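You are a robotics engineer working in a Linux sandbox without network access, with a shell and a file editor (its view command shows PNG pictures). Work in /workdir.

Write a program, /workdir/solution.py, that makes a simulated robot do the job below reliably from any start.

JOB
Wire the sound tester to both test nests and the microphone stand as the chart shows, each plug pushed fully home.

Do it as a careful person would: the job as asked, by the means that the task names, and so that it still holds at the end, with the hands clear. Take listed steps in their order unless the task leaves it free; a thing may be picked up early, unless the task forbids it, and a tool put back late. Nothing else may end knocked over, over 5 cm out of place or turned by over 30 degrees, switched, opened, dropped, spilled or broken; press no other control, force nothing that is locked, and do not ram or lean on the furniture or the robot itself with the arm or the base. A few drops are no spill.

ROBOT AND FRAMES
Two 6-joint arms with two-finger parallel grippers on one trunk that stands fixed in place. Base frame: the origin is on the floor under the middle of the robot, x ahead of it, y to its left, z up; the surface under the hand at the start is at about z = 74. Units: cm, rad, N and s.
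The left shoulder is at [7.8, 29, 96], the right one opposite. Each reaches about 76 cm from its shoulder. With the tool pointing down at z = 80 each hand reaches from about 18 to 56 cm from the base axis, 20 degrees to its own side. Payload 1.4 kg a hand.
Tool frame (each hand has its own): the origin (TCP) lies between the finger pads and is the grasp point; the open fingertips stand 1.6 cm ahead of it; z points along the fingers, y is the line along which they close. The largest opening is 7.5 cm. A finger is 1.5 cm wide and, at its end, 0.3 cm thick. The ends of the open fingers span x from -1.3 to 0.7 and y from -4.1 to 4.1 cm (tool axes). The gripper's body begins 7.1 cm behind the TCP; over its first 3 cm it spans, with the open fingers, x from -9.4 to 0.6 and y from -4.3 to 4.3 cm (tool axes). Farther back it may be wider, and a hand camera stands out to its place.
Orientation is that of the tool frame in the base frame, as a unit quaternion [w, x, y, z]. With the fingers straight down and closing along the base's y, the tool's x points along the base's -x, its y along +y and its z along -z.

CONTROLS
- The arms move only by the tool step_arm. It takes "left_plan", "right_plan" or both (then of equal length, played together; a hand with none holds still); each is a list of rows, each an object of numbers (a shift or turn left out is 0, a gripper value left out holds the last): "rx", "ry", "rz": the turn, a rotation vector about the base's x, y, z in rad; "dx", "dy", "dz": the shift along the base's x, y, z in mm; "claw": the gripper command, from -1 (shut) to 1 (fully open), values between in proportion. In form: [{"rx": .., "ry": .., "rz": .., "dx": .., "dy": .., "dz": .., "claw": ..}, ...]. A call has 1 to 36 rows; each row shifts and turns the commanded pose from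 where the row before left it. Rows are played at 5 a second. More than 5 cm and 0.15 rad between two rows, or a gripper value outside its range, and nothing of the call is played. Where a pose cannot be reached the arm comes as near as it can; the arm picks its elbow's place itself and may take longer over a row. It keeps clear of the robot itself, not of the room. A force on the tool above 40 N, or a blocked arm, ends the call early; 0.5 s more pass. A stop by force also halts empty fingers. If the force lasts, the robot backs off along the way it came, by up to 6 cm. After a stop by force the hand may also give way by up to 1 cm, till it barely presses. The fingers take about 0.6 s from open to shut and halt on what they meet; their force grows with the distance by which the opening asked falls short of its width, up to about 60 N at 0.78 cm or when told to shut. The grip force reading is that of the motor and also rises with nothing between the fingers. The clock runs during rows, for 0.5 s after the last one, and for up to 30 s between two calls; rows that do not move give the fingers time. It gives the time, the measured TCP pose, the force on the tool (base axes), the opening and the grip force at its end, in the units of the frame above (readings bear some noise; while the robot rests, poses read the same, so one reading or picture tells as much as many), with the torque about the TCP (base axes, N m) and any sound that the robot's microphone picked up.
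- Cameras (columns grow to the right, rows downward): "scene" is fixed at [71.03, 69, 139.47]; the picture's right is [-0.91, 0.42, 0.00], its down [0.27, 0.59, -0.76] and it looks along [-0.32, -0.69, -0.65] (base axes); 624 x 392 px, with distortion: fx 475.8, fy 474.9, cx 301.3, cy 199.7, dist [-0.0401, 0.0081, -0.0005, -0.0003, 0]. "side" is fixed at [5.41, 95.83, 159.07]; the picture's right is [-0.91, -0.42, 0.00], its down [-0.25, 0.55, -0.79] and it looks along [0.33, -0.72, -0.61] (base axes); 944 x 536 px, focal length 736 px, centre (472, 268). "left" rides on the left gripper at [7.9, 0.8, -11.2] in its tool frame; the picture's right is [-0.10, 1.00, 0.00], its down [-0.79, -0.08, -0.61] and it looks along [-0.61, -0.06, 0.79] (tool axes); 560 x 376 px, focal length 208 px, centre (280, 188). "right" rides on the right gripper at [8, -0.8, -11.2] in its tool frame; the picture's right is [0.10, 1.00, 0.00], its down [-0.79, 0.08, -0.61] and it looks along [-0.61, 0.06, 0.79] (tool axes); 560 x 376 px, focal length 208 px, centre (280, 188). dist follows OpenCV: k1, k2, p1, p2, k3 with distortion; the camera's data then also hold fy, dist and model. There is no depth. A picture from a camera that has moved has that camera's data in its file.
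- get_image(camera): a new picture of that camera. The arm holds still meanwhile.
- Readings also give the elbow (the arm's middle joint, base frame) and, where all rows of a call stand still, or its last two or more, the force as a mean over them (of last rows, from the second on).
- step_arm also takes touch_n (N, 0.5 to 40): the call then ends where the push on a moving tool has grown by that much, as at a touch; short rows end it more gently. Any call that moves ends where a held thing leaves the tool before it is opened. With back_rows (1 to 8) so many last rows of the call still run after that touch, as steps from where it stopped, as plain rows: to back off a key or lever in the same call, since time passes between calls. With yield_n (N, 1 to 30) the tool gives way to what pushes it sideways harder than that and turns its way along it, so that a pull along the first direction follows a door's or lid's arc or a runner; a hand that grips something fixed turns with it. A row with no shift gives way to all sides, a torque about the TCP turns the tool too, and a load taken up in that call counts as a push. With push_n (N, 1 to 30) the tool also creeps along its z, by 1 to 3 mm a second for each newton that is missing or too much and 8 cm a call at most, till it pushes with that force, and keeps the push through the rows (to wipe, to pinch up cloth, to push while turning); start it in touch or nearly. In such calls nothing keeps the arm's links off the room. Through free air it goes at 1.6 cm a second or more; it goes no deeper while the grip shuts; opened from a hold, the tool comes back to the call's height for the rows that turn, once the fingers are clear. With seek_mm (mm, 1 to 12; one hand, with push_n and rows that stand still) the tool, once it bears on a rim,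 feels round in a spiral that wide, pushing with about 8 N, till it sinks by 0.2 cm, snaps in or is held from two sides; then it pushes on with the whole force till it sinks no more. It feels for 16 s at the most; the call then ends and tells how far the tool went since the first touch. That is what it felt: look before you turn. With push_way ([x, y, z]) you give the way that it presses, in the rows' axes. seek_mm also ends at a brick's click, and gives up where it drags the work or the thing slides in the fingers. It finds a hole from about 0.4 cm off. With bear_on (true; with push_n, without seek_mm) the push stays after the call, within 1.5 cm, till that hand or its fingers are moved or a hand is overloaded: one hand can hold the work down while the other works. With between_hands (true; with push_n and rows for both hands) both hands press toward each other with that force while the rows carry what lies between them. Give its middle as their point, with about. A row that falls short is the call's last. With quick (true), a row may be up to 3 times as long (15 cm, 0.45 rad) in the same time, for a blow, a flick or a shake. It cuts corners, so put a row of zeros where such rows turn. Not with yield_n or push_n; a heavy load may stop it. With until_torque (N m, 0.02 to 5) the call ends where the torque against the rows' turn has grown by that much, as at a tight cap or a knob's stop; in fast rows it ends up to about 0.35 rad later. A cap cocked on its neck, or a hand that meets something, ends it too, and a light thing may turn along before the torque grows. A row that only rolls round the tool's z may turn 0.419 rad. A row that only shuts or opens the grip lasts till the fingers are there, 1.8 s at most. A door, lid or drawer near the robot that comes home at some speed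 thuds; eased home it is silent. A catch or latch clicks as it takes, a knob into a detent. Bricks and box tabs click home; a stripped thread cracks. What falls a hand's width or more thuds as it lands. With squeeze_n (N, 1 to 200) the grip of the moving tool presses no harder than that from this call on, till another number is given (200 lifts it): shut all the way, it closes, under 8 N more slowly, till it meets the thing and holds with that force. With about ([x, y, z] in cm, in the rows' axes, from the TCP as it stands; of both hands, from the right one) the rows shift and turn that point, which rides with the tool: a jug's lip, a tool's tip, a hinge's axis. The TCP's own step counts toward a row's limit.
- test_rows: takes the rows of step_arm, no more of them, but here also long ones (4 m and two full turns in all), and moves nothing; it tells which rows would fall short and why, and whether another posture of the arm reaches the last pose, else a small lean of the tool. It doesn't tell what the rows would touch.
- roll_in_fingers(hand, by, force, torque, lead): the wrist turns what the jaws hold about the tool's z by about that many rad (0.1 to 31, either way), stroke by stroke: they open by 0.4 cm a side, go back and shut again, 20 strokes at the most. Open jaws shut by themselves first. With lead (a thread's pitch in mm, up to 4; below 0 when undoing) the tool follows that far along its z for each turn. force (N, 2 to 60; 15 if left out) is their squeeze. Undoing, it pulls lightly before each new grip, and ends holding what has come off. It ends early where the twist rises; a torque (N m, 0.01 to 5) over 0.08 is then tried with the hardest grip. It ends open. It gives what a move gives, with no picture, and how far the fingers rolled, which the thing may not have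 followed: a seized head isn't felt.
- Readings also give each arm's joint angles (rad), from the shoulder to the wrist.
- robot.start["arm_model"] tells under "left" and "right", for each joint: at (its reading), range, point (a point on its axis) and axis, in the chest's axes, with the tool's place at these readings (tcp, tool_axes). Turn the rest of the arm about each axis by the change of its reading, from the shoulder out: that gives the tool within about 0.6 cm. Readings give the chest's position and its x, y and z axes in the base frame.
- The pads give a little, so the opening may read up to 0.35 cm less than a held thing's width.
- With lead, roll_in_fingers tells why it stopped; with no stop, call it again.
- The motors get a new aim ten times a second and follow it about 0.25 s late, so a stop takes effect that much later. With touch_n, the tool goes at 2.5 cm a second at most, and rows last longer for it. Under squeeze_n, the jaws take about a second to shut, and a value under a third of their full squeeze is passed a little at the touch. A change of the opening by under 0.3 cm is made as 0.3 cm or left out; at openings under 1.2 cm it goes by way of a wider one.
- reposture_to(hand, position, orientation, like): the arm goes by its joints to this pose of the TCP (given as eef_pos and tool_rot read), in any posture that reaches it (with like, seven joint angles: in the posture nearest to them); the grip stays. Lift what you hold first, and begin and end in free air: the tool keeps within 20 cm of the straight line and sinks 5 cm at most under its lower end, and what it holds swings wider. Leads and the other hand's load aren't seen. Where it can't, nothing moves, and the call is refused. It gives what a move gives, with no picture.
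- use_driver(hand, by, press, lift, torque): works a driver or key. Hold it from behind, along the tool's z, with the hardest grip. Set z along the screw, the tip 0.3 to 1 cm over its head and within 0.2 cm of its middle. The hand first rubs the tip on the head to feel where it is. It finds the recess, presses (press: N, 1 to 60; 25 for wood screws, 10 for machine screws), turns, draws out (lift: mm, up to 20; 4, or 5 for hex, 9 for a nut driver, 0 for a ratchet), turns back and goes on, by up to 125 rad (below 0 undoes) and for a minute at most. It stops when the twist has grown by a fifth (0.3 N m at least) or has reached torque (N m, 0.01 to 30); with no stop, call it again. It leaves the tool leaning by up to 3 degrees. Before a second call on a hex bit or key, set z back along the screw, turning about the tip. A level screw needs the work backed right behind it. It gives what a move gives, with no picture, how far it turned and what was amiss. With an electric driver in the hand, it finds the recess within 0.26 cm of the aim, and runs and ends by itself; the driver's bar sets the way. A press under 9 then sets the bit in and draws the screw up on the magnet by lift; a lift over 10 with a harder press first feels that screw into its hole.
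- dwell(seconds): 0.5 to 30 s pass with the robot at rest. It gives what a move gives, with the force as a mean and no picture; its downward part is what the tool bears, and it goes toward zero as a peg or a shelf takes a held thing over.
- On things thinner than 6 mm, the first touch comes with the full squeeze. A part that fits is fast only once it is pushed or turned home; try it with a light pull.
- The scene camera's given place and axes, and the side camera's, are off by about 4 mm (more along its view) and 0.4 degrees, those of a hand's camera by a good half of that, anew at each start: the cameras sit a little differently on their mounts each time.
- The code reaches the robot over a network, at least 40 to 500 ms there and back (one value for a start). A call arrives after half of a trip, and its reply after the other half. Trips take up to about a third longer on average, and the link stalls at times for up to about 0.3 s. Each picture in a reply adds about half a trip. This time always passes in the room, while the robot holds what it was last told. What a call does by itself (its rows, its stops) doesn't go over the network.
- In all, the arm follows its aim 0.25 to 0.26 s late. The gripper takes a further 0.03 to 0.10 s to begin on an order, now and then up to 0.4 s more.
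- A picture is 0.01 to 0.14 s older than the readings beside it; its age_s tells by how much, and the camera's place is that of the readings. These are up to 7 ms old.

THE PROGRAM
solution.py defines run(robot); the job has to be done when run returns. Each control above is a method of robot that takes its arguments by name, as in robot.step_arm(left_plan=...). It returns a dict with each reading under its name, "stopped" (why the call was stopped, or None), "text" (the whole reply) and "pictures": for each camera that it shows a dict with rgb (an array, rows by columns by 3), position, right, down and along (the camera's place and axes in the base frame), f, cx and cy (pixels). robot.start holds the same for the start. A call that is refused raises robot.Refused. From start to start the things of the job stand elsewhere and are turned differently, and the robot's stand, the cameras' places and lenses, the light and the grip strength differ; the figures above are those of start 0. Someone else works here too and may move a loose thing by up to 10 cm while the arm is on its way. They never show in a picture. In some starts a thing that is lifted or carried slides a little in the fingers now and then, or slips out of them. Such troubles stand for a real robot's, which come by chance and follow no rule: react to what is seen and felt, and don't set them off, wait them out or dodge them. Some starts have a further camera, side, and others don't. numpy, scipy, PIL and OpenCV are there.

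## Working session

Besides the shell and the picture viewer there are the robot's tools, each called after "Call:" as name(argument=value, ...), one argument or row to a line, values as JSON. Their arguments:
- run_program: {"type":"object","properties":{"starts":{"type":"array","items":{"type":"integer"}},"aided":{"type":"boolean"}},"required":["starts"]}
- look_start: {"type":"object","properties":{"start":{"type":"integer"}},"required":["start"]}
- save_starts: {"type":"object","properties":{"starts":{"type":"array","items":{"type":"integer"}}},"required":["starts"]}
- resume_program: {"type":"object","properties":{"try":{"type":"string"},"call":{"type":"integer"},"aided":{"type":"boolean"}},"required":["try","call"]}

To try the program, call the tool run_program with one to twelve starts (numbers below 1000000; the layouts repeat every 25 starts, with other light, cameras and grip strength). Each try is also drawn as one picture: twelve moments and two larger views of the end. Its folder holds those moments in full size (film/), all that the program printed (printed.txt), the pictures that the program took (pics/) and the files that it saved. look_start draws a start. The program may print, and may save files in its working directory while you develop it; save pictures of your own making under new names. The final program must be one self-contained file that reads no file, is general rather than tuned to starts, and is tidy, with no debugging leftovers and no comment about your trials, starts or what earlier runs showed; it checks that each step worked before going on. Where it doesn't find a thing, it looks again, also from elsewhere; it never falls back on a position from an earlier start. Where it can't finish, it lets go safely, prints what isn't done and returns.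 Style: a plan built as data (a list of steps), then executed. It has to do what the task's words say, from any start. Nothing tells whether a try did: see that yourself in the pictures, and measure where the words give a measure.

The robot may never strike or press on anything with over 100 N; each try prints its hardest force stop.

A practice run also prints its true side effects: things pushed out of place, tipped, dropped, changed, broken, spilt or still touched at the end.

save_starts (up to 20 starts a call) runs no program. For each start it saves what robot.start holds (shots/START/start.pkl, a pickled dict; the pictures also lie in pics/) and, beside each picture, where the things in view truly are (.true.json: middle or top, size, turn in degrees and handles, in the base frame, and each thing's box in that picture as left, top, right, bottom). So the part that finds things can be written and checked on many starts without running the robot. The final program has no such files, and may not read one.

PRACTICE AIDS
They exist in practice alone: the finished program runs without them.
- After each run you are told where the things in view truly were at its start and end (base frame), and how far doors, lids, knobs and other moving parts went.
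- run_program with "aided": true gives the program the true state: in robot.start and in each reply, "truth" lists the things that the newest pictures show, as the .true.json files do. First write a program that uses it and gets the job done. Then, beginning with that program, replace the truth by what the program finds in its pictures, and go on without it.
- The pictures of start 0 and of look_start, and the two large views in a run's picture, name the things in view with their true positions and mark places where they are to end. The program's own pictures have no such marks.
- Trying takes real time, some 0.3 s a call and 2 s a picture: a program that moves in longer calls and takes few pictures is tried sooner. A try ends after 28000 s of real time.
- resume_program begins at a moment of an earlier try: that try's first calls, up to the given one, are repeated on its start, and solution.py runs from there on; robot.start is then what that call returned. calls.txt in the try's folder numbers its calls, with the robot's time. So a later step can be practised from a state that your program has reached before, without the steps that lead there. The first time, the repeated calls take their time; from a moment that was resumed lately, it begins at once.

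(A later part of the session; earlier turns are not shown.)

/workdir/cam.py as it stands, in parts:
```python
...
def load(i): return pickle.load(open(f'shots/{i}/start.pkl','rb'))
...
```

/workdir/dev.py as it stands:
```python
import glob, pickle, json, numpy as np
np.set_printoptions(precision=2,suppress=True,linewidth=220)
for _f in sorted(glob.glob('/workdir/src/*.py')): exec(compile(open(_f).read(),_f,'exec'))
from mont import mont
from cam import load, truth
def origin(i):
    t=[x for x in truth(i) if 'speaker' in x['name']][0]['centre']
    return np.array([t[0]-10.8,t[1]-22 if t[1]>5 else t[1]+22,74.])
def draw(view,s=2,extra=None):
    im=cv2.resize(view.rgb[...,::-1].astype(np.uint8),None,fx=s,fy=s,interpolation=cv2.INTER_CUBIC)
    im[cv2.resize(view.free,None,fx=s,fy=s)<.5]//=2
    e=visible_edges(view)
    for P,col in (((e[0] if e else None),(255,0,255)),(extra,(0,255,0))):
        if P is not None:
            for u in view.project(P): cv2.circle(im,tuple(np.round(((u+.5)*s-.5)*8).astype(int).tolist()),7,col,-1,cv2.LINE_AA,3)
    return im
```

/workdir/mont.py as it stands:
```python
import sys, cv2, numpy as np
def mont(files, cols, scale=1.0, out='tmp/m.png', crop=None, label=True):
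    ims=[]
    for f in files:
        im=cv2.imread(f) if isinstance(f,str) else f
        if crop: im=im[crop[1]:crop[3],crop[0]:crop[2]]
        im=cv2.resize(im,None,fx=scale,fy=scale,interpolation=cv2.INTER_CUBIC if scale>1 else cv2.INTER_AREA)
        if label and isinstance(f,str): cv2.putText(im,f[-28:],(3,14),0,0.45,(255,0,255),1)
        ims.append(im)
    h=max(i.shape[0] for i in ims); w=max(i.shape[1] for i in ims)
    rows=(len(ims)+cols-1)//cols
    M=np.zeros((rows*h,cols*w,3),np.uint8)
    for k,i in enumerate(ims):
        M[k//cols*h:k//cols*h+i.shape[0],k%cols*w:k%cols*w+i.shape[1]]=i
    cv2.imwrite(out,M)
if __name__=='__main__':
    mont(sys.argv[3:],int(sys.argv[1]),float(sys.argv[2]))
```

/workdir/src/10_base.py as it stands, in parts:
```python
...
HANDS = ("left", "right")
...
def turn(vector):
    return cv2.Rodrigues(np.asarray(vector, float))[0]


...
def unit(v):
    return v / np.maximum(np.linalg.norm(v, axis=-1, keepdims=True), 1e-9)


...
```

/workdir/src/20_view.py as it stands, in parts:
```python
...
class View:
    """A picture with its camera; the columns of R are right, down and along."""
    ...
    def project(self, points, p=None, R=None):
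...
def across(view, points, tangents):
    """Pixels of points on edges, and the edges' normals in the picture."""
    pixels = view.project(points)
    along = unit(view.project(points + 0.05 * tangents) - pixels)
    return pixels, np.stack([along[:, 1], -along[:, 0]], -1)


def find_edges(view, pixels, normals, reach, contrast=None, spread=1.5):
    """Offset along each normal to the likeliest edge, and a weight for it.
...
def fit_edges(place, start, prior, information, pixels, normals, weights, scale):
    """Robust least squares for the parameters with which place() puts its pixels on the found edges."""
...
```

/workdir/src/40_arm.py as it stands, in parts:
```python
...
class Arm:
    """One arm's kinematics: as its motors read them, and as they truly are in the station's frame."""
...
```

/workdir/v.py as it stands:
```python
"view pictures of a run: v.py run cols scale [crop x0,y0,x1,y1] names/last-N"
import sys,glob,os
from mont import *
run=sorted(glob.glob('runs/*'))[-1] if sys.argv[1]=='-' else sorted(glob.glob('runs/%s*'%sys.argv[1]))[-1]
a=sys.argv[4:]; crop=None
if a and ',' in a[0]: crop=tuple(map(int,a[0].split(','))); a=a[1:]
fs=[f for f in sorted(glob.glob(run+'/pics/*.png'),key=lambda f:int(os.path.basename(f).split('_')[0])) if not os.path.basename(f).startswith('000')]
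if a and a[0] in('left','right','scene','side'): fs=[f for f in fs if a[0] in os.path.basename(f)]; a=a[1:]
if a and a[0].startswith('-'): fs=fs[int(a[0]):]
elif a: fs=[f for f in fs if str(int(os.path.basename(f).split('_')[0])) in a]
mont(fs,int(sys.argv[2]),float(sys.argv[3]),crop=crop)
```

Call:
run_program(
  starts=[1,2,6],
  aided=true,
)

```text
start 1: the program crashed; ended at 193 s after 118 calls; force stops 0; side effects: audio lead1 a is still touched; picture: runs/009_start1/film.png
truly, at the start (base frame, cm): red lead middle [42.3, 16.6, 74.3]; red plug middle [35.3, 22.1, 74.6], turned -71.0 degrees; red plug middle [37.0, 17.2, 74.6], turned -71.0 degrees; white lead middle [39.3, 2.2, 74.3]; white plug middle [29.3, 5.1, 74.6], turned -95.0 degrees; white plug middle [28.9, -0.1, 74.6], turned -96.0 degrees; white lead middle [34.3, -0.9, 74.6]; white plug middle [23.6, -4.9, 74.6], turned -56.0 degrees; white plug middle [26.5, -9.2, 74.6], turned -56.0 degrees; red lead middle [36.9, -15.5, 74.3]; red plug middle [26.2, -15.1, 74.6], turned -78.0 degrees; red plug middle [27.2, -20.1, 74.6], turned -79.0 degrees; yellow lead middle [40.0, -32.2, 74.3]; yellow plug middle [29.3, -35.5, 74.7], turned -63.0 degrees; yellow plug middle [31.6, -40.1, 74.7], turned -63.0 degrees; test speaker middle [58.8, -26.0, 80.6], turned -90.0 degrees
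truly, at the end (base frame, cm): red lead middle [42.3, 16.6, 74.3]; red plug middle [35.3, 22.1, 74.6], turned -71.0 degrees; red plug middle [37.0, 17.2, 74.6], turned -71.0 degrees; white lead middle [44.1, 1.0, 78.7]; white plug middle [48.1, 0.5, 80.3], turned -80.0 degrees; white plug middle [28.7, -0.8, 74.6], turned -87.0 degrees; white lead middle [34.6, -1.1, 74.7]; white plug middle [24.1, -4.9, 74.6], turned -61.0 degrees; white plug middle [26.5, -9.2, 74.6], turned -56.0 degrees; red lead middle [36.9, -15.5, 74.3]; red plug middle [26.2, -15.1, 74.6], turned -78.0 degrees; red plug middle [27.2, -20.1, 74.6], turned -79.0 degrees; yellow lead middle [40.0, -32.2, 74.3]; yellow plug middle [29.3, -35.5, 74.7], turned -63.0 degrees; yellow plug middle [31.6, -40.1, 74.7], turned -63.0 degrees; test speaker middle [58.8, 18.0, 80.6], turned -90.0 degrees
Traceback (most recent call last):
  File "solution.py", line 508, in run
    try: body(robot,o,rig,keep)
         ~~~~^^^^^^^^^^^^^^^^^^
  File "solution.py", line 559, in body
    z=est()[2]; rig.press(a,[at(xy+UP*(z-.1))]*2,[F-2,F],tip)
                ~~~~~~~~~^^^^^^^^^^^^^^^^^^^^^^^^^^^^^^^^^^^^
  File "solution.py", line 478, in press
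    self.play(arm, [q + force * give for q, force in zip(angles, forces)])
    ~~~~~~~~~^^^^^^^^^^^^^^^^^^^^^^^^^^^^^^^^^^^^^^^^^^^^^^^^^^^^^^^^^^^^^
  File "solution.py", line 446, in play
    raise Stopped(self.reply["stopped"])
<run_path>.Stopped: stopped in row 4 (left hand): the arm was blocked; the commanded pose is now the measured one

start 2: the program crashed; ended at 178 s after 120 calls; force stops 0; side effects: audio lead1 a is still touched; picture: runs/009_start2/film.png
truly, at the start (base frame, cm): red lead middle [40.2, 43.0, 74.3]; red plug middle [29.1, 41.4, 74.6], turned -68.0 degrees; red plug middle [31.0, 36.6, 74.6], turned -68.0 degrees; white lead middle [36.4, 23.3, 74.3]; white plug middle [25.5, 24.1, 74.6], turned -81.0 degrees; white plug middle [26.3, 19.0, 74.6], turned -81.0 degrees; white lead middle [41.0, 8.3, 74.3]; white plug middle [30.9, 13.5, 74.6], turned -104.0 degrees; white plug middle [29.6, 8.5, 74.6], turned -104.0 degrees; red lead middle [36.0, -3.4, 74.3]; red plug middle [26.5, 1.7, 74.6], turned -104.0 degrees; red plug middle [25.3, -3.3, 74.6], turned -104.0 degrees; yellow lead middle [47.6, -12.0, 74.3]; yellow plug middle [41.1, -10.5, 74.7], turned -105.0 degrees; yellow plug middle [39.7, -15.5, 74.7], turned -105.0 degrees; test speaker middle [63.8, -6.0, 80.6], turned -90.0 degrees
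truly, at the end (base frame, cm): red lead middle [40.2, 43.0, 74.3]; red plug middle [29.1, 41.4, 74.6], turned -68.0 degrees; red plug middle [31.0, 36.6, 74.6], turned -68.0 degrees; white lead middle [47.3, 14.9, 79.2]; white plug middle [52.9, 20.5, 81.3], turned -96.0 degrees; white plug middle [31.1, 17.9, 74.6], turned -100.0 degrees; white lead middle [41.0, 8.3, 74.3]; white plug middle [30.9, 13.5, 74.6], turned -104.0 degrees; white plug middle [29.6, 8.5, 74.6], turned -104.0 degrees; red lead middle [36.0, -3.4, 74.3]; red plug middle [26.5, 1.7, 74.6], turned -104.0 degrees; red plug middle [25.3, -3.3, 74.6], turned -104.0 degrees; yellow lead middle [47.6, -12.0, 74.3]; yellow plug middle [41.1, -10.5, 74.7], turned -105.0 degrees; yellow plug middle [39.7, -15.5, 74.7], turned -105.0 degrees; test speaker middle [63.8, 38.0, 80.6], turned -90.0 degrees
Traceback (most recent call last):
  File "solution.py", line 508, in run
    try: body(robot,o,rig,keep)
         ~~~~^^^^^^^^^^^^^^^^^^
  File "solution.py", line 559, in body
    z=est()[2]; rig.press(a,[at(xy+UP*(z-.1))]*2,[F-2,F],tip)
                ~~~~~~~~~^^^^^^^^^^^^^^^^^^^^^^^^^^^^^^^^^^^^
  File "solution.py", line 478, in press
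    self.play(arm, [q + force * give for q, force in zip(angles, forces)])
    ~~~~~~~~~^^^^^^^^^^^^^^^^^^^^^^^^^^^^^^^^^^^^^^^^^^^^^^^^^^^^^^^^^^^^^
  File "solution.py", line 446, in play
    raise Stopped(self.reply["stopped"])
<run_path>.Stopped: stopped in row 4 (left hand): the arm was blocked; the commanded pose is now the measured one

start 6: the program crashed; ended at 212 s after 122 calls; force stops 0; side effects: audio lead2 a is still touched; picture: runs/009_start6/film.png
truly, at the start (base frame, cm): red lead middle [35.4, 16.7, 74.3]; red plug middle [24.3, 16.0, 74.6], turned -73.0 degrees; red plug middle [25.8, 11.0, 74.6], turned -73.0 degrees; white lead middle [46.0, 1.4, 74.9]; white plug middle [38.2, 4.7, 74.6], turned -108.0 degrees; white plug middle [36.7, -0.3, 74.6], turned -108.0 degrees; white lead middle [37.2, 4.5, 74.3]; white plug middle [25.9, 3.7, 74.6], turned -73.0 degrees; white plug middle [27.5, -1.3, 74.6], turned -73.0 degrees; red lead middle [45.2, -18.6, 74.3]; red plug middle [35.1, -17.2, 74.6], turned -65.0 degrees; red plug middle [37.3, -21.8, 74.6], turned -65.0 degrees; yellow lead middle [43.4, -34.7, 74.3]; yellow plug middle [32.1, -36.3, 74.7], turned -81.0 degrees; yellow plug middle [32.9, -41.4, 74.7], turned -81.0 degrees; test speaker middle [63.8, 18.0, 80.6], turned -90.0 degrees
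truly, at the end (base frame, cm): red lead middle [35.4, 16.7, 74.3]; red plug middle [24.3, 16.0, 74.6], turned -73.0 degrees; red plug middle [25.8, 11.0, 74.6], turned -73.0 degrees; white lead middle [46.0, 1.4, 74.7]; white plug middle [38.4, 4.6, 74.6], turned -111.0 degrees; white plug middle [36.6, -0.6, 74.6], turned -104.0 degrees; white lead middle [44.9, 2.6, 78.0]; white plug middle [52.8, 0.8, 81.5], turned -90.0 degrees; white plug middle [27.9, -2.6, 74.6], turned 108.0 degrees; red lead middle [45.2, -18.6, 74.3]; red plug middle [35.1, -17.2, 74.6], turned -65.0 degrees; red plug middle [37.3, -21.8, 74.6], turned -65.0 degrees; yellow lead middle [43.4, -34.7, 74.3]; yellow plug middle [32.1, -36.3, 74.7], turned -81.0 degrees; yellow plug middle [32.9, -41.4, 74.7], turned -81.0 degrees; test speaker middle [63.8, 18.0, 80.6], turned -90.0 degrees
Traceback (most recent call last):
  File "solution.py", line 508, in run
    try: body(robot,o,rig,keep)
         ~~~~^^^^^^^^^^^^^^^^^^
  File "solution.py", line 559, in body
    z=est()[2]; rig.press(a,[at(xy+UP*(z-.1))]*2,[F-2,F],tip)
                ~~~~~~~~~^^^^^^^^^^^^^^^^^^^^^^^^^^^^^^^^^^^^
  File "solution.py", line 478, in press
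    self.play(arm, [q + force * give for q, force in zip(angles, forces)])
    ~~~~~~~~~^^^^^^^^^^^^^^^^^^^^^^^^^^^^^^^^^^^^^^^^^^^^^^^^^^^^^^^^^^^^^
  File "solution.py", line 446, in play
    raise Stopped(self.reply["stopped"])
<run_path>.Stopped: stopped in row 4 (left hand): the arm was blocked; the commanded pose is now the measured one
```

```bash
cd /workdir; for s in 1 2 6; do echo "## $s"; cut -c1-190 runs/009_start$s/out.txt | grep -v "look fingers"; done
```

```text
## 1
  look cal q 0.87 [-0.28  0.15 -0.11] [0.13 0.29 0.28]
  look cal q 0.76 [-0.54  0.28 -0.08] [-0.08 -0.23  0.54]
  look cal q 0.93 [-0.22 -0.11 -0.04] [-0.1   0.34  0.07]
  look cal q 0.86 [-0.35 -0.11 -0.27] [-0.57 -0.84 -0.33]
===== white left tester AUDIO 1 [-18.7   9.1   0.6] -5.0
  look above q 0.71 [ 0.14  0.47 -0.42] [0.09 0.25 0.53]
  miss 0.015280906898146958
  look low q 0.22 [ 0.31 -0.09  0.29] [-0.27 -0.54 -0.09]
  contact [ 0.11  0.18 -0.35] [-0.08 -0.46  0.13] [-0.7, 1.2, 8.4]
  shut [ 0.09  0.21 -0.27] 1.08
  look shut q 0.00 [0. 0. 0.] [0. 0. 0.]
  tip [2.44 0.   2.92] [0.85 0.01 0.53]
  look lifted q 0.54 [ 0.35 -0.11  0.45] [-1.56 -1.04 -0.34]
  look hover q 0.83 [-0.22 -0.41  0.12] [-0.35 -0.37 -1.09]
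  miss 0.031035130881721495
  look hover2 q 0.83 [-0.03 -0.09 -0.07] [-0.02  0.09 -0.13]
  true tip [ 0.3 -0.2  0.8] 2 -81.0 est [-0.08 -0.1   0.64] off [ 0.38 -0.1   0.16]
  peck from [ 0.48 -0.05  0.5 ] to [ 0.23  0.11 -0.13] true [0.3 0.1 0. ] 2 [-1.7, 0.7, 7.1] [ 0.18  0.2  -0.1 ]
  peck from [-0.47  0.1   0.2 ] to [-0.58  0.08 -0.07] true [-0.4  0.2  0. ] 3 [-0.4, 1.0, 2.2] [ 0.47  0.41 -0.2 ]
  peck from [0.   0.18 0.54] to [-0.11  0.36 -0.08] true [0.  0.4 0. ] 3 [-1.6, 0.4, 5.3] [ 0.34  0.3  -0.14]
  peck from [ 0.23 -0.01  0.35] to [ 0.07  0.06 -0.11] true [ 0.2  0.1 -0.1] 3 [-3.4, 1.9, 4.4] [0.22 0.3  0.05]
  peck from [-0.19 -0.03  0.44] to [-0.56  0.21 -0.09] true [-0.4  0.3  0. ] 3 [-0.5, -0.1, 4.9] [ 0.42  0.56 -0.1 ]
  peck from [ 0.08 -0.12  0.39] to [-0.01 -0.06 -0.4 ] true [ 0.1  0.  -0.3] 3 [-0.1, 1.1, 3.5] [0.34 0.05 0.27]
  peck from [ 0.09 -0.01  0.35] to [-0.17 -0.07 -0.11] true [-0.1  0.   0. ] 3 [0.0, -0.3, 3.7] [ 0.15  0.56 -0.52]
  peck from [-0.04 -0.03  0.43] to [-0.02 -0.02 -0.28] true [ 0.1  0.  -0.2] 3 [2.0, -1.1, 2.3] [ 0.11 -0.04 -0.25]
  look entered q 0.81 [0.13 0.03 0.06] [-0.12 -0.08  0.2 ]
  push 5 [ 0.12 -0.03 -0.49] true (array([ 0.1,  0. , -0.4]), 3, -81.0) [-2.1, 1.6, 4.1] [ 0.1   0.08 -0.  ] []
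  push 8 [ 0.04  0.02 -0.87] true (array([ 0.1,  0. , -0.7]), 3, -81.0) [-0.5, -0.3, 9.9] [ 0.32  0.23 -0.14] []
  push 12 [-0.01  0.07 -1.07] true (array([ 0.1,  0. , -0.9]), 3, -81.0) [-3.4, 2.7, 14.7] [ 0.48  0.33 -0.19] []
  push 16 [-0.11  0.28 -1.36] true (array([ 0.1,  0. , -1. ]), 3, -81.0) [-2.9, 1.6, 18.9] [ 0.94  0.57 -0.06] []
  push 20 [-0.36  0.61 -1.96] true (array([ 0.1,  0. , -1.1]), 3, -80.0) [-5.9, 2.7, 23.7] [1.67 1.06 0.07] []
  push 25 [-0.5   0.77 -2.34] true (array([ 0.1,  0. , -1.2]), 3, -80.0) [-7.3, 4.3, 29.2] [2.38 1.2  0.21] []
STOP stopped in row 4 (left hand): the arm was blocked; the commanded pose is now the measured one
## 2
  look cal q 0.85 [-0.14 -0.02 -0.1 ] [-0.05  0.47  0.22]
  look cal q 0.86 [-0.22  0.03 -0.06] [ 0.06 -1.13  0.12]
  look cal q 0.91 [0.08 0.06 0.28] [0.2  1.01 0.32]
  look cal q 0.81 [ 0.41  0.36 -0.13] [ 0.25 -0.04  0.9 ]
===== white left tester AUDIO 1 [-27.5   8.1   0.6] 9.0
  look above q 0.96 [ 0.14 -0.11  0.09] [-0.18 -0.36 -0.22]
  miss 0.11739699521553482
  look low q 0.00 [0. 0. 0.] [0. 0. 0.]
  contact [ 0.64  0.19 -0.51] [ 0.32 -1.95 -0.06] [-0.8, -0.6, 6.4]
  shut [ 0.63  0.15 -0.47] 1.05
  look shut q 0.00 [0. 0. 0.] [0. 0. 0.]
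  tip [3.1  0.   2.96] [0.87 0.   0.5 ]
  look lifted q 0.71 [-0.03  0.05  0.06] [0.18 0.11 0.08]
  look hover q 0.79 [-0.04 -0.09 -0.28] [ 0.22  0.3  -0.23]
  miss 0.21687418233156242
  look hover2 q 0.80 [0.08 0.22 0.04] [ 0.04 -0.04  0.24]
  true tip [0.1 0.3 1. ] 3 -96.0 est [0.08 0.03 0.88] off [0.02 0.27 0.12]
  peck from [ 0.43 -0.1   0.41] to [ 0.29  0.11 -0.13] true [ 0.3 -0.2  0. ] 4 [-3.2, -0.7, 5.9] [ 0.09  0.5  -0.16]
  peck from [-0.41 -0.14  0.51] to [-0.63  0.15 -0.1 ] true [-0.6 -0.1  0. ] 4 [-0.4, -0.3, 4.0] [-0.07  0.5  -0.11]
  peck from [0.15 0.55 0.55] to [-0.34  0.21 -0.15] true [-0.2  0.2  0. ] 4 [-2.0, 0.7, 6.6] [ 0.19  0.4  -0.1 ]
  peck from [0.22 0.17 0.38] to [ 0.11 -0.02 -0.43] true [ 0.2  0.  -0.4] 4 [-4.1, 0.1, 2.9] [ 0.19  0.4  -0.1 ]
  peck from [-0.29 -0.01  0.35] to [-0.44  0.08 -0.09] true [-0.4 -0.1  0. ] 4 [-0.2, 0.0, 3.4] [ 0.13  0.5  -0.  ]
  peck from [-0.03 -0.47  0.43] to [-0.15 -0.01 -0.13] true [-0.1 -0.3  0. ] 4 [-2.2, -1.5, 6.2] [0.08 0.5  0.1 ]
  peck from [0.1  0.06 0.39] to [-0.06 -0.11 -0.15] true [ 0.  -0.3  0. ] 4 [-2.3, -0.2, 7.4] [-0.21  0.5  -0.32]
  peck from [0.01 0.12 0.48] to [-0.27 -0.03 -0.1 ] true [-0.2 -0.1  0. ] 5 [-1.3, 0.1, 3.9] [ 0.09  0.65 -0.16]
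  look entered q 0.83 [ 0.04 -0.01  0.03] [-0.08 -0.05 -0.02]
  push 5 [-0.29 -0.02 -0.12] true (array([-0.2, -0.1,  0. ]), 4, -96.0) [0.6, 1.4, 5.0] [ 0.21  0.09 -0.06] []
  push 8 [-0.29  0.03 -0.23] true (array([-0.2, -0.1,  0. ]), 4, -96.0) [-1.6, 1.2, 8.5] [0.   0.29 0.08] []
  push 12 [-0.48  0.1  -0.47] true (array([-0.2, -0.1,  0. ]), 4, -96.0) [-1.9, 0.9, 13.1] [0.16 0.6  0.03] []
  push 16 [-0.53  0.05 -0.59] true (array([-0.2, -0.1,  0. ]), 5, -96.0) [-4.3, 0.0, 19.4] [0.16 0.71 0.03] []
  push 20 [-0.84  0.21 -1.33] true (array([-0.1, -0.1,  0. ]), 6, -96.0) [-3.1, 0.7, 21.2] [0.51 1.37 0.1 ] []
  push 25 [-0.25  0.1  -1.72] true (array([ 0.4,  0. , -0.1]), 16, -96.0) [1.1, 1.2, 22.8] [0.26 0.61 0.09] []
STOP stopped in row 4 (left hand): the arm was blocked; the commanded pose is now the measured one
## 6
  look cal q 0.88 [-0.09  0.2  -0.1 ] [ 0.25  0.   -0.1 ]
  look cal q 0.89 [0.04 0.1  0.01] [ 0.53  0.01 -0.08]
  look cal q 0.91 [-0.41 -0.02  0.15] [-0.03  0.24 -0.15]
  look cal q 0.81 [-0.61 -0.01  0.17] [-0.2  -0.92 -0.33]
===== white left tester AUDIO 1 [-27.1   7.7   0.6] 17.0
  look above q 0.91 [ 0.32 -0.04  0.13] [-0.3  -0.27  0.65]
  miss 0.13659764541447753
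  look low q 0.00 [0. 0. 0.] [0. 0. 0.]
  contact [ 0.21 -0.08 -0.18] [ 0.05 -0.69  0.11] [-2.2, 2.1, 7.0]
  shut [ 0.24 -0.03 -0.07] 1.08
  look shut q 0.00 [0. 0. 0.] [0. 0. 0.]
  tip [2.45 0.   3.11] [0.85 0.01 0.52]
  look lifted q 0.79 [-0.06 -0.01 -0.02] [0.09 0.19 0.13]
  look hover q 0.83 [-0.34 -0.21 -0.32] [ 0.69  0.3  -0.88]
  miss 0.13857153880523848
  look hover2 q 0.85 [ 0.04 -0.02 -0.01] [-0.01 -0.   -0.06]
  true tip [0.  0.1 0.7] 1 -90.0 est [ 0.19 -0.01  0.68] off [-0.19  0.11  0.02]
  peck from [0.58 0.17 0.57] to [ 0.25 -0.07 -0.13] true [0.5 0.2 0. ] 2 [-1.0, 1.6, 5.3] [ 0.22  0.36 -0.14]
  peck from [-0.37  0.16  0.43] to [-0.64  0.06 -0.08] true [-0.4  0.3  0. ] 2 [-0.3, 0.9, 3.1] [ 0.46  0.53 -0.13]
  peck from [0.03 0.09 0.59] to [-0.18  0.31 -0.13] true [-0.1  0.4  0. ] 2 [-0.7, -0.7, 6.0] [ 0.48  0.36 -0.38]
  peck from [ 0.27 -0.07  0.4 ] to [ 0.1   0.02 -0.17] true [0.2 0.1 0. ] 2 [-0.6, -0.1, 5.7] [ 0.37  0.46 -0.18]
  peck from [-0.27  0.11  0.24] to [-0.47  0.28 -0.11] true [-0.4  0.4  0. ] 2 [-1.1, -0.8, 5.6] [ 0.41  0.52 -0.03]
  peck from [ 0.17 -0.02  0.41] to [-0.13 -0.21 -0.45] true [ 0.1  0.  -0.4] 2 [1.7, -0.1, 2.7] [ 0.11  0.11 -0.19]
  peck from [ 0.08 -0.1   0.46] to [-0.09  0.02 -0.11] true [ 0.   0.1 -0.1] 2 [0.5, 0.4, 1.6] [ 0.21  0.46 -0.14]
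  peck from [ 0.06 -0.05  0.6 ] to [-0.23  0.21 -0.12] true [-0.1  0.3  0. ] 2 [-1.0, -0.3, 4.8] [0.36 0.37 0.08]
  look entered q 0.84 [0.11 0.09 0.1 ] [-0.09 -0.1   0.21]
  push 5 [-0.13  0.27 -0.06] true (array([-0.2,  0.3,  0. ]), 2, -90.0) [-1.2, -1.1, 6.5] [ 0.35 -0.25 -0.32] []
  push 8 [-0.25  0.29 -0.14] true (array([-0.2,  0.3,  0. ]), 2, -90.0) [-0.8, 0.5, 8.1] [ 0.18  0.27 -0.03] []
  push 12 [-0.37  0.36 -0.37] true (array([-0.2,  0.3,  0. ]), 2, -90.0) [-1.8, -0.2, 13.9] [ 0.43  0.42 -0.02] []
  push 16 [-0.4   0.49 -0.53] true (array([-0.2,  0.3,  0. ]), 2, -90.0) [-5.4, 2.4, 18.4] [ 0.59  0.78 -0.07] []
  push 20 [-0.73  0.69 -1.06] true (array([-0.2,  0.3,  0. ]), 2, -90.0) [-3.1, 0.4, 23.5] [ 1.15  1.3  -0.16] []
  push 25 [-0.87  0.79 -1.5 ] true (array([-0.2,  0.3,  0. ]), 2, -90.0) [-6.0, 3.8, 27.9] [ 1.56  1.71 -0.2 ] []
STOP stopped in row 4 (left hand): the arm was blocked; the commanded pose is now the measured one
```

```bash
cd /workdir && ls runs/009_start1/pics | sort -n | tr '\n' ' ' | cut -c1-10 >/dev/null; python3 v.py 009_start1 4 2.2 190,60,370,250 left -12
```

```text
(no output)
```

View /workdir/tmp/m.png

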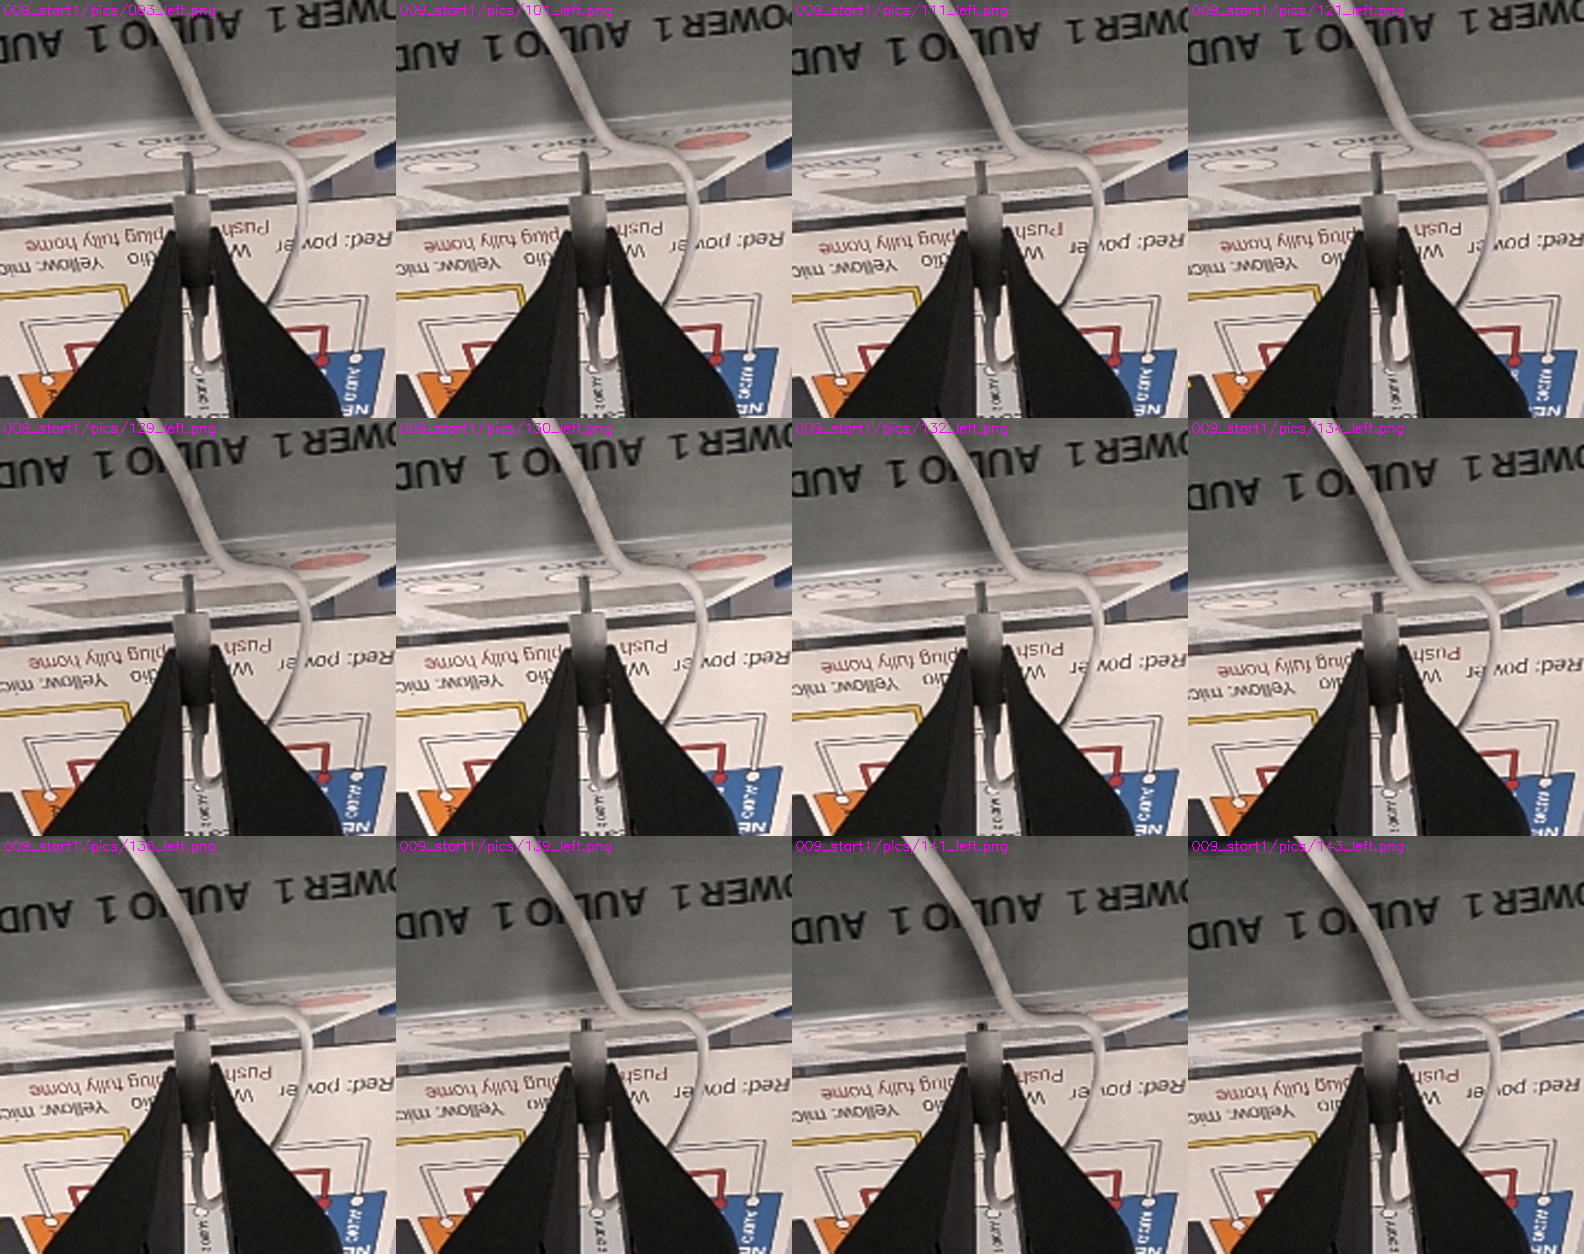

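```bash
cd /workdir && python3 - <<'E'
from dev import *
K=pickle.load(open('runs/009_start6/keep.pkl','rb'))
F=[k for k in K if k[0]=='fingers' and k[1]=='left']
ims=[]
for k in (F[0],F[2]):
    im=(255*(k[2]['rgb'][...,::-1]/255.)**.6).astype(np.uint8)[140:330,120:470]
    im=cv2.resize(im,None,fx=4,fy=4,interpolation=cv2.INTER_CUBIC)
    for u in range(120,470,20): cv2.putText(im,str(u),((u-120)*4+2,10),0,.4,(0,0,255),1); cv2.line(im,((u-120)*4+2,0),((u-120)*4+2,760),(0,0,255) if u%100==0 else (255,200,0),1)
    for v in range(140,330,20): cv2.putText(im,str(v),(0,(v-140)*4),0,.4,(0,0,255),1); cv2.line(im,(0,(v-140)*4+2),(1400,(v-140)*4+2),(255,200,0),1)
    ims.append(im[:640]); print(k[3],k[2]['f'])
mont(ims,1,1)
E
```

```text
7.5 208.5
2.51 208.5
```

View /workdir/tmp/m.png

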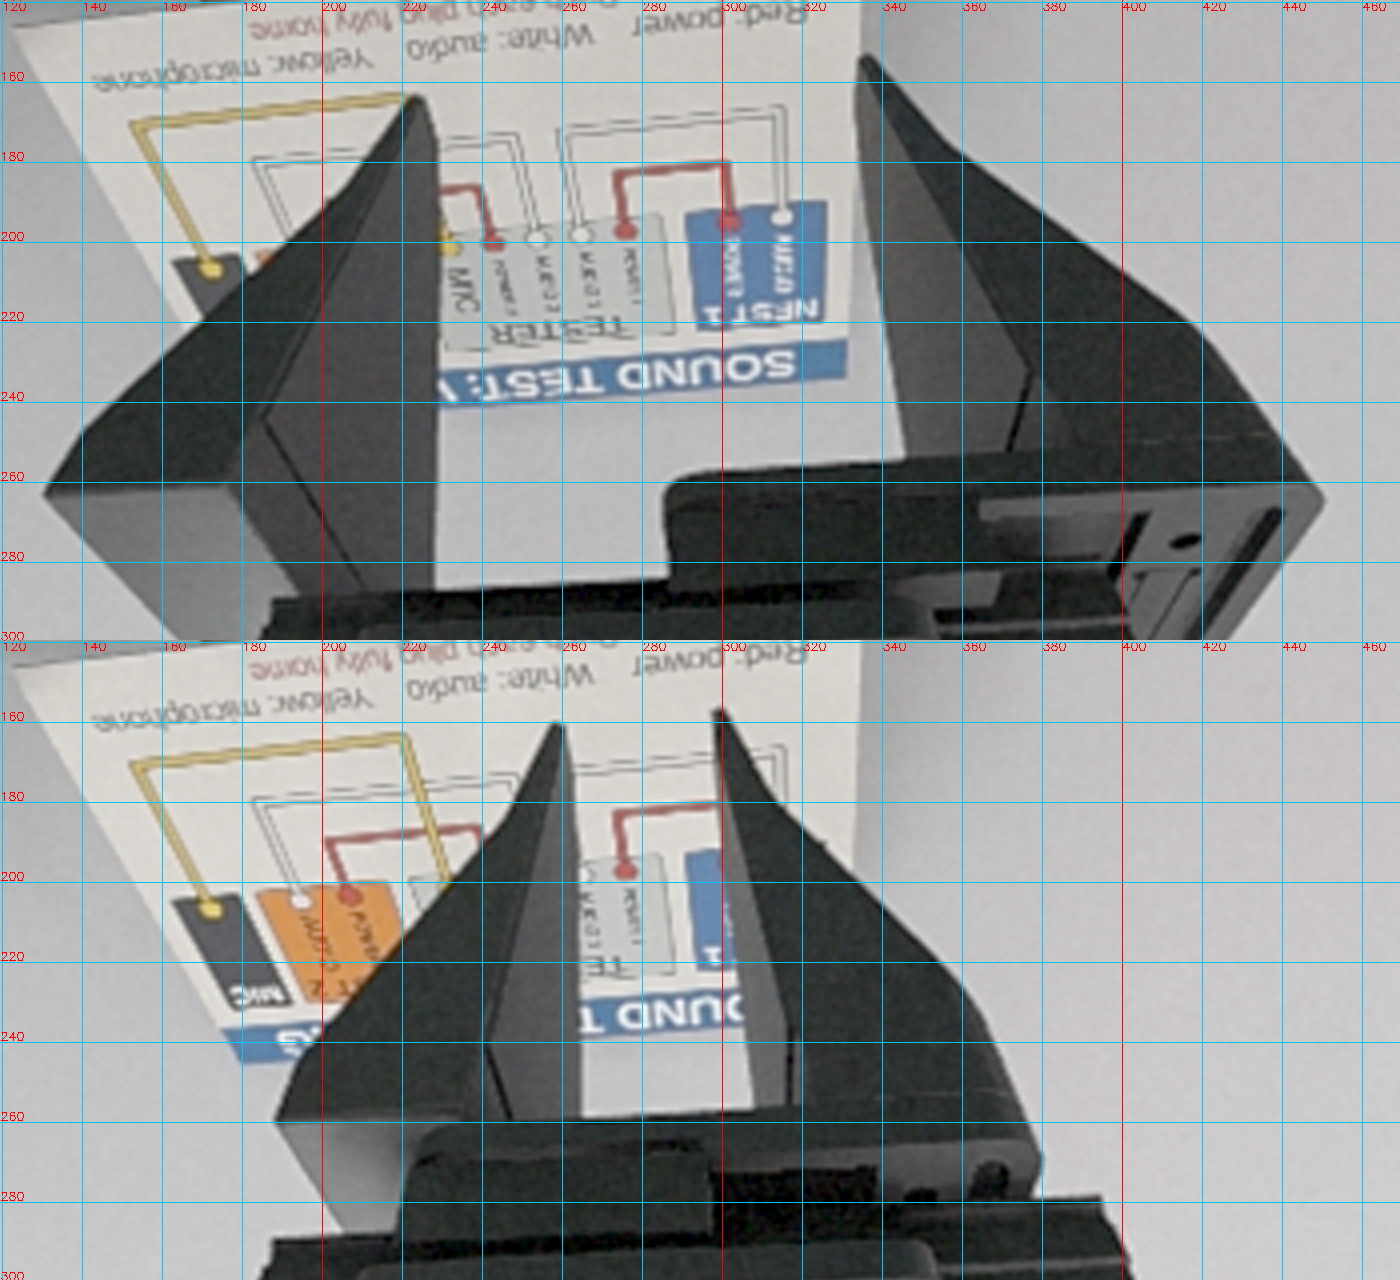

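```bash
cd /workdir && cat > a8.py <<'E'
from dev import *
from scipy.optimize import least_squares
obs=[]  # (group, side, view, opening)
S6=load(6); groups=[]
def getarm(st,h): return Arm(h,load(st))
for st in (1,2,6):
    K=pickle.load(open(f'runs/009_start{st}/keep.pkl','rb'))
    for h in HANDS:
        groups.append(getarm(st,h))
        for k in K:
            if k[0]=='fingers' and k[1]==h and k[3]>2: obs.append((len(groups)-1,View(k[2]),k[3]))
for st in range(28):
    if st in (1,2,6): continue
    for h in HANDS:
        groups.append(getarm(st,h)); obs.append((len(groups)-1,View(load(st)['pictures'][h]),7.5))
a=getarm(6,'left'); v=View(S6['pictures']['left']); v.p,v.R=a.mount
px=[((141,246),(196,241)),((206,187),(246,184)),((223,163),(259,160)),((229,182),(262,178)),((228,255),(265,250)),
    ((421,222),(360,226)),((356,175),(314,180)),((336,153),(299,156)),((334,180),(300,180)),((345,248),(307,245))]
sd=np.array([-1]*5+[1]*5)
X=np.array([least_squares(lambda x:np.r_[v.project(x+[0,s*3.75,0])-u[0],v.project(x+[0,s*1.25,0])-u[1]],[0,0,0]).x for u,s in zip(px,sd)])
print(X)
SEG=[(0,1),(1,2),(4,3),(6,5),(7,6),(8,9)]
SEG=[(0,1),(1,2),(3,4),(6,5),(7,6),(9,8)]
def pts(X,op,side):
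    Y=(X+np.outer(sd,[0,op/2,0]))*[1,side,1]; P=[];T=[]
    for i,j in SEG:
        t=np.linspace(.15,.85,8)[:,None]; P.append(Y[i]+t*(Y[j]-Y[i])); T.append(np.tile(unit(Y[j]-Y[i])*side,(8,1)))
    return np.concatenate(P),np.concatenate(T)
M=np.zeros((len(groups),6))
def mount(g,m): a=groups[g]; return a.mount[0]+m[:3],turn(m[3:])@a.mount[1]
info=np.diag([.25]*3+[.005]*3)**2; info=np.linalg.inv(info)
for it,reach in enumerate((12,8,5,3,3,2,2,2)):
    D=[]
    for g,v,op in obs:
        v.p,v.R=mount(g,M[g]); P,T=pts(X,op,groups[g].side); u,n=across(v,P,T)
        off,w=find_edges(v,u,n,reach,np.tile([-1.,0,0],(len(u),1)) if g<6 else None); D.append((u+off[:,None]*n,n,w))
    for g in range(len(groups)):
        I=[i for i,o in enumerate(obs) if o[0]==g]
        M[g],N,e=fit_edges(lambda m:np.concatenate([obs[i][1].project(pts(X,obs[i][2],groups[g].side)[0],*mount(g,m)) for i in I]),M[g],np.zeros(6),info,*[np.concatenate([D[i][k] for i in I]) for k in range(3)],.35*reach+.3)
    if it>=2:
        mm=np.median(M*np.array([[1,a.side,1,a.side,1,a.side] for a in groups]),0); M[:,:3]-=mm[:3]*np.array([[1,a.side,1] for a in groups]); X0=X=X-mm[:3]*[1,1,1]
        x,N,e=fit_edges(lambda x:np.concatenate([v.project(pts(x.reshape(-1,3),op,groups[g].side)[0],*mount(g,M[g])) for g,v,op in obs]),X.ravel(),X0.ravel(),np.eye(30)*100,*[np.concatenate([d[k]*(4 if k==2 and o[0]<6 else 1) for d,o in zip(D,obs)]) for k in range(3)],.35*reach+.3)
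        X=x.reshape(-1,3); e=e.reshape(len(obs),-1); print(reach,mm,np.median(abs(e[:18])),np.median(abs(e[18:])))
print(X); print('mount sd',M.std(0)*[1,1,1,57,57,57]); print(M[:6]*[1,1,1,57,57,57]); print('inlier',np.sort((abs(e)<.7).mean(1))[:12])
a=groups[0]; print('in camera axes',np.array([m[:3]@a.mount[1] for m,a in zip(M,groups)]).std(0))
E
python3 a8.py
```

```text
[[ 0.78 -2.19 -5.46]
 [ 0.41 -0.64 -1.  ]
 [ 0.74  0.04  1.19]
 [-0.99 -0.03  1.44]
 [-3.82  0.03 -2.88]
 [ 0.76  2.38 -5.18]
 [ 0.29  0.99 -0.92]
 [ 0.64  0.28  1.41]
 [-1.52  0.27  1.44]
 [-4.14  0.33 -2.57]]
5 [ 0.13  0.12 -0.15  0.   -0.01 -0.  ] 2.0072127360219243 0.20029477474795737
3 [-0.04 -0.    0.03  0.   -0.   -0.  ] 1.4427992711388593 0.1690489129660524
3 [-0.03 -0.   -0.    0.   -0.   -0.  ] 1.346644466757578 0.16938956913022915
2 [-0.02  0.    0.01  0.    0.    0.  ] 1.3185281163708387 0.16176504095707223
2 [ 0.01  0.01  0.01 -0.    0.    0.  ] 1.3066752365624112 0.16874642547897223
2 [-0.01  0.    0.01 -0.   -0.    0.  ] 1.2814612886726646 0.16411479172790078
[[ 0.54 -2.46 -5.33]
 [ 1.   -0.37 -1.72]
 [ 0.81 -0.07  1.19]
 [-0.64  0.06  1.27]
 [-3.46  0.12 -3.06]
 [ 0.7   2.19 -5.11]
 [ 1.03  0.46 -1.81]
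 [ 0.87  0.03  1.42]
 [-1.36  0.08  1.41]
 [-3.89  0.09 -2.65]]
mount sd [0.28 0.13 0.2  0.07 0.06 0.05]
[[-0.08 -0.21 -0.14  0.09 -0.03  0.04]
 [ 0.23 -0.1   0.03 -0.01  0.04  0.  ]
 [ 0.33  0.11  0.03  0.02  0.07 -0.04]
 [ 0.56 -0.11  0.11  0.05  0.12 -0.02]
 [ 0.75 -0.06  0.04 -0.01  0.16  0.05]
 [-0.06  0.11 -0.03  0.   -0.05 -0.01]]
inlier [0.17 0.21 0.21 0.23 0.27 0.29 0.29 0.31 0.35 0.35 0.35 0.38]
in camera axes [0.13 0.18 0.29]
```

```bash
cd /workdir && sed -i 's/np.tile(\[-1.,0,0\]/np.tile([1.,0,0]/' a8.py && python3 a8.py | tail -27
```

```text
 [-1.52  0.27  1.44]
 [-4.14  0.33 -2.57]]
5 [ 0.13  0.13 -0.14  0.   -0.01 -0.  ] 0.13104900370376452 0.2002208997090395
3 [-0.06  0.01  0.01  0.   -0.   -0.  ] 0.0899144498903953 0.16383169246120405
3 [-0.02 -0.   -0.    0.   -0.    0.  ] 0.08396222466318326 0.15496810651515786
2 [-0.01  0.    0.    0.   -0.    0.  ] 0.07837808614165451 0.15277819647158217
2 [-0.  0.  0.  0. -0.  0.] 0.07795661387803274 0.1507845504238063
2 [-0.  0.  0.  0. -0.  0.] 0.07769250651625616 0.15083768261734792
[[ 0.56 -2.44 -5.29]
 [ 0.55 -0.74 -1.22]
 [ 0.56 -0.27  1.39]
 [-0.72  0.01  1.36]
 [-4.14 -0.17 -2.53]
 [ 0.54  2.35 -5.03]
 [ 0.57  0.73 -1.24]
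 [ 0.56  0.23  1.58]
 [-0.97 -0.03  1.13]
 [-4.11  0.16 -2.47]]
mount sd [0.26 0.14 0.21 0.08 0.06 0.06]
[[ 0.41  0.04 -0.16  0.04  0.06 -0.05]
 [ 0.2   0.28 -0.25  0.07 -0.06 -0.1 ]
 [ 0.13 -0.21  0.32  0.17  0.06 -0.03]
 [-0.17 -0.09  0.02 -0.13  0.01 -0.1 ]
 [-0.04 -0.14 -0.   -0.02  0.06  0.02]
 [-0.17 -0.21  0.1   0.07  0.1  -0.05]]
inlier [0.56 0.83 0.83 0.83 0.85 0.88 0.9  0.9  0.92 0.92 0.92 0.92]
in camera axes [0.14 0.15 0.29]
```

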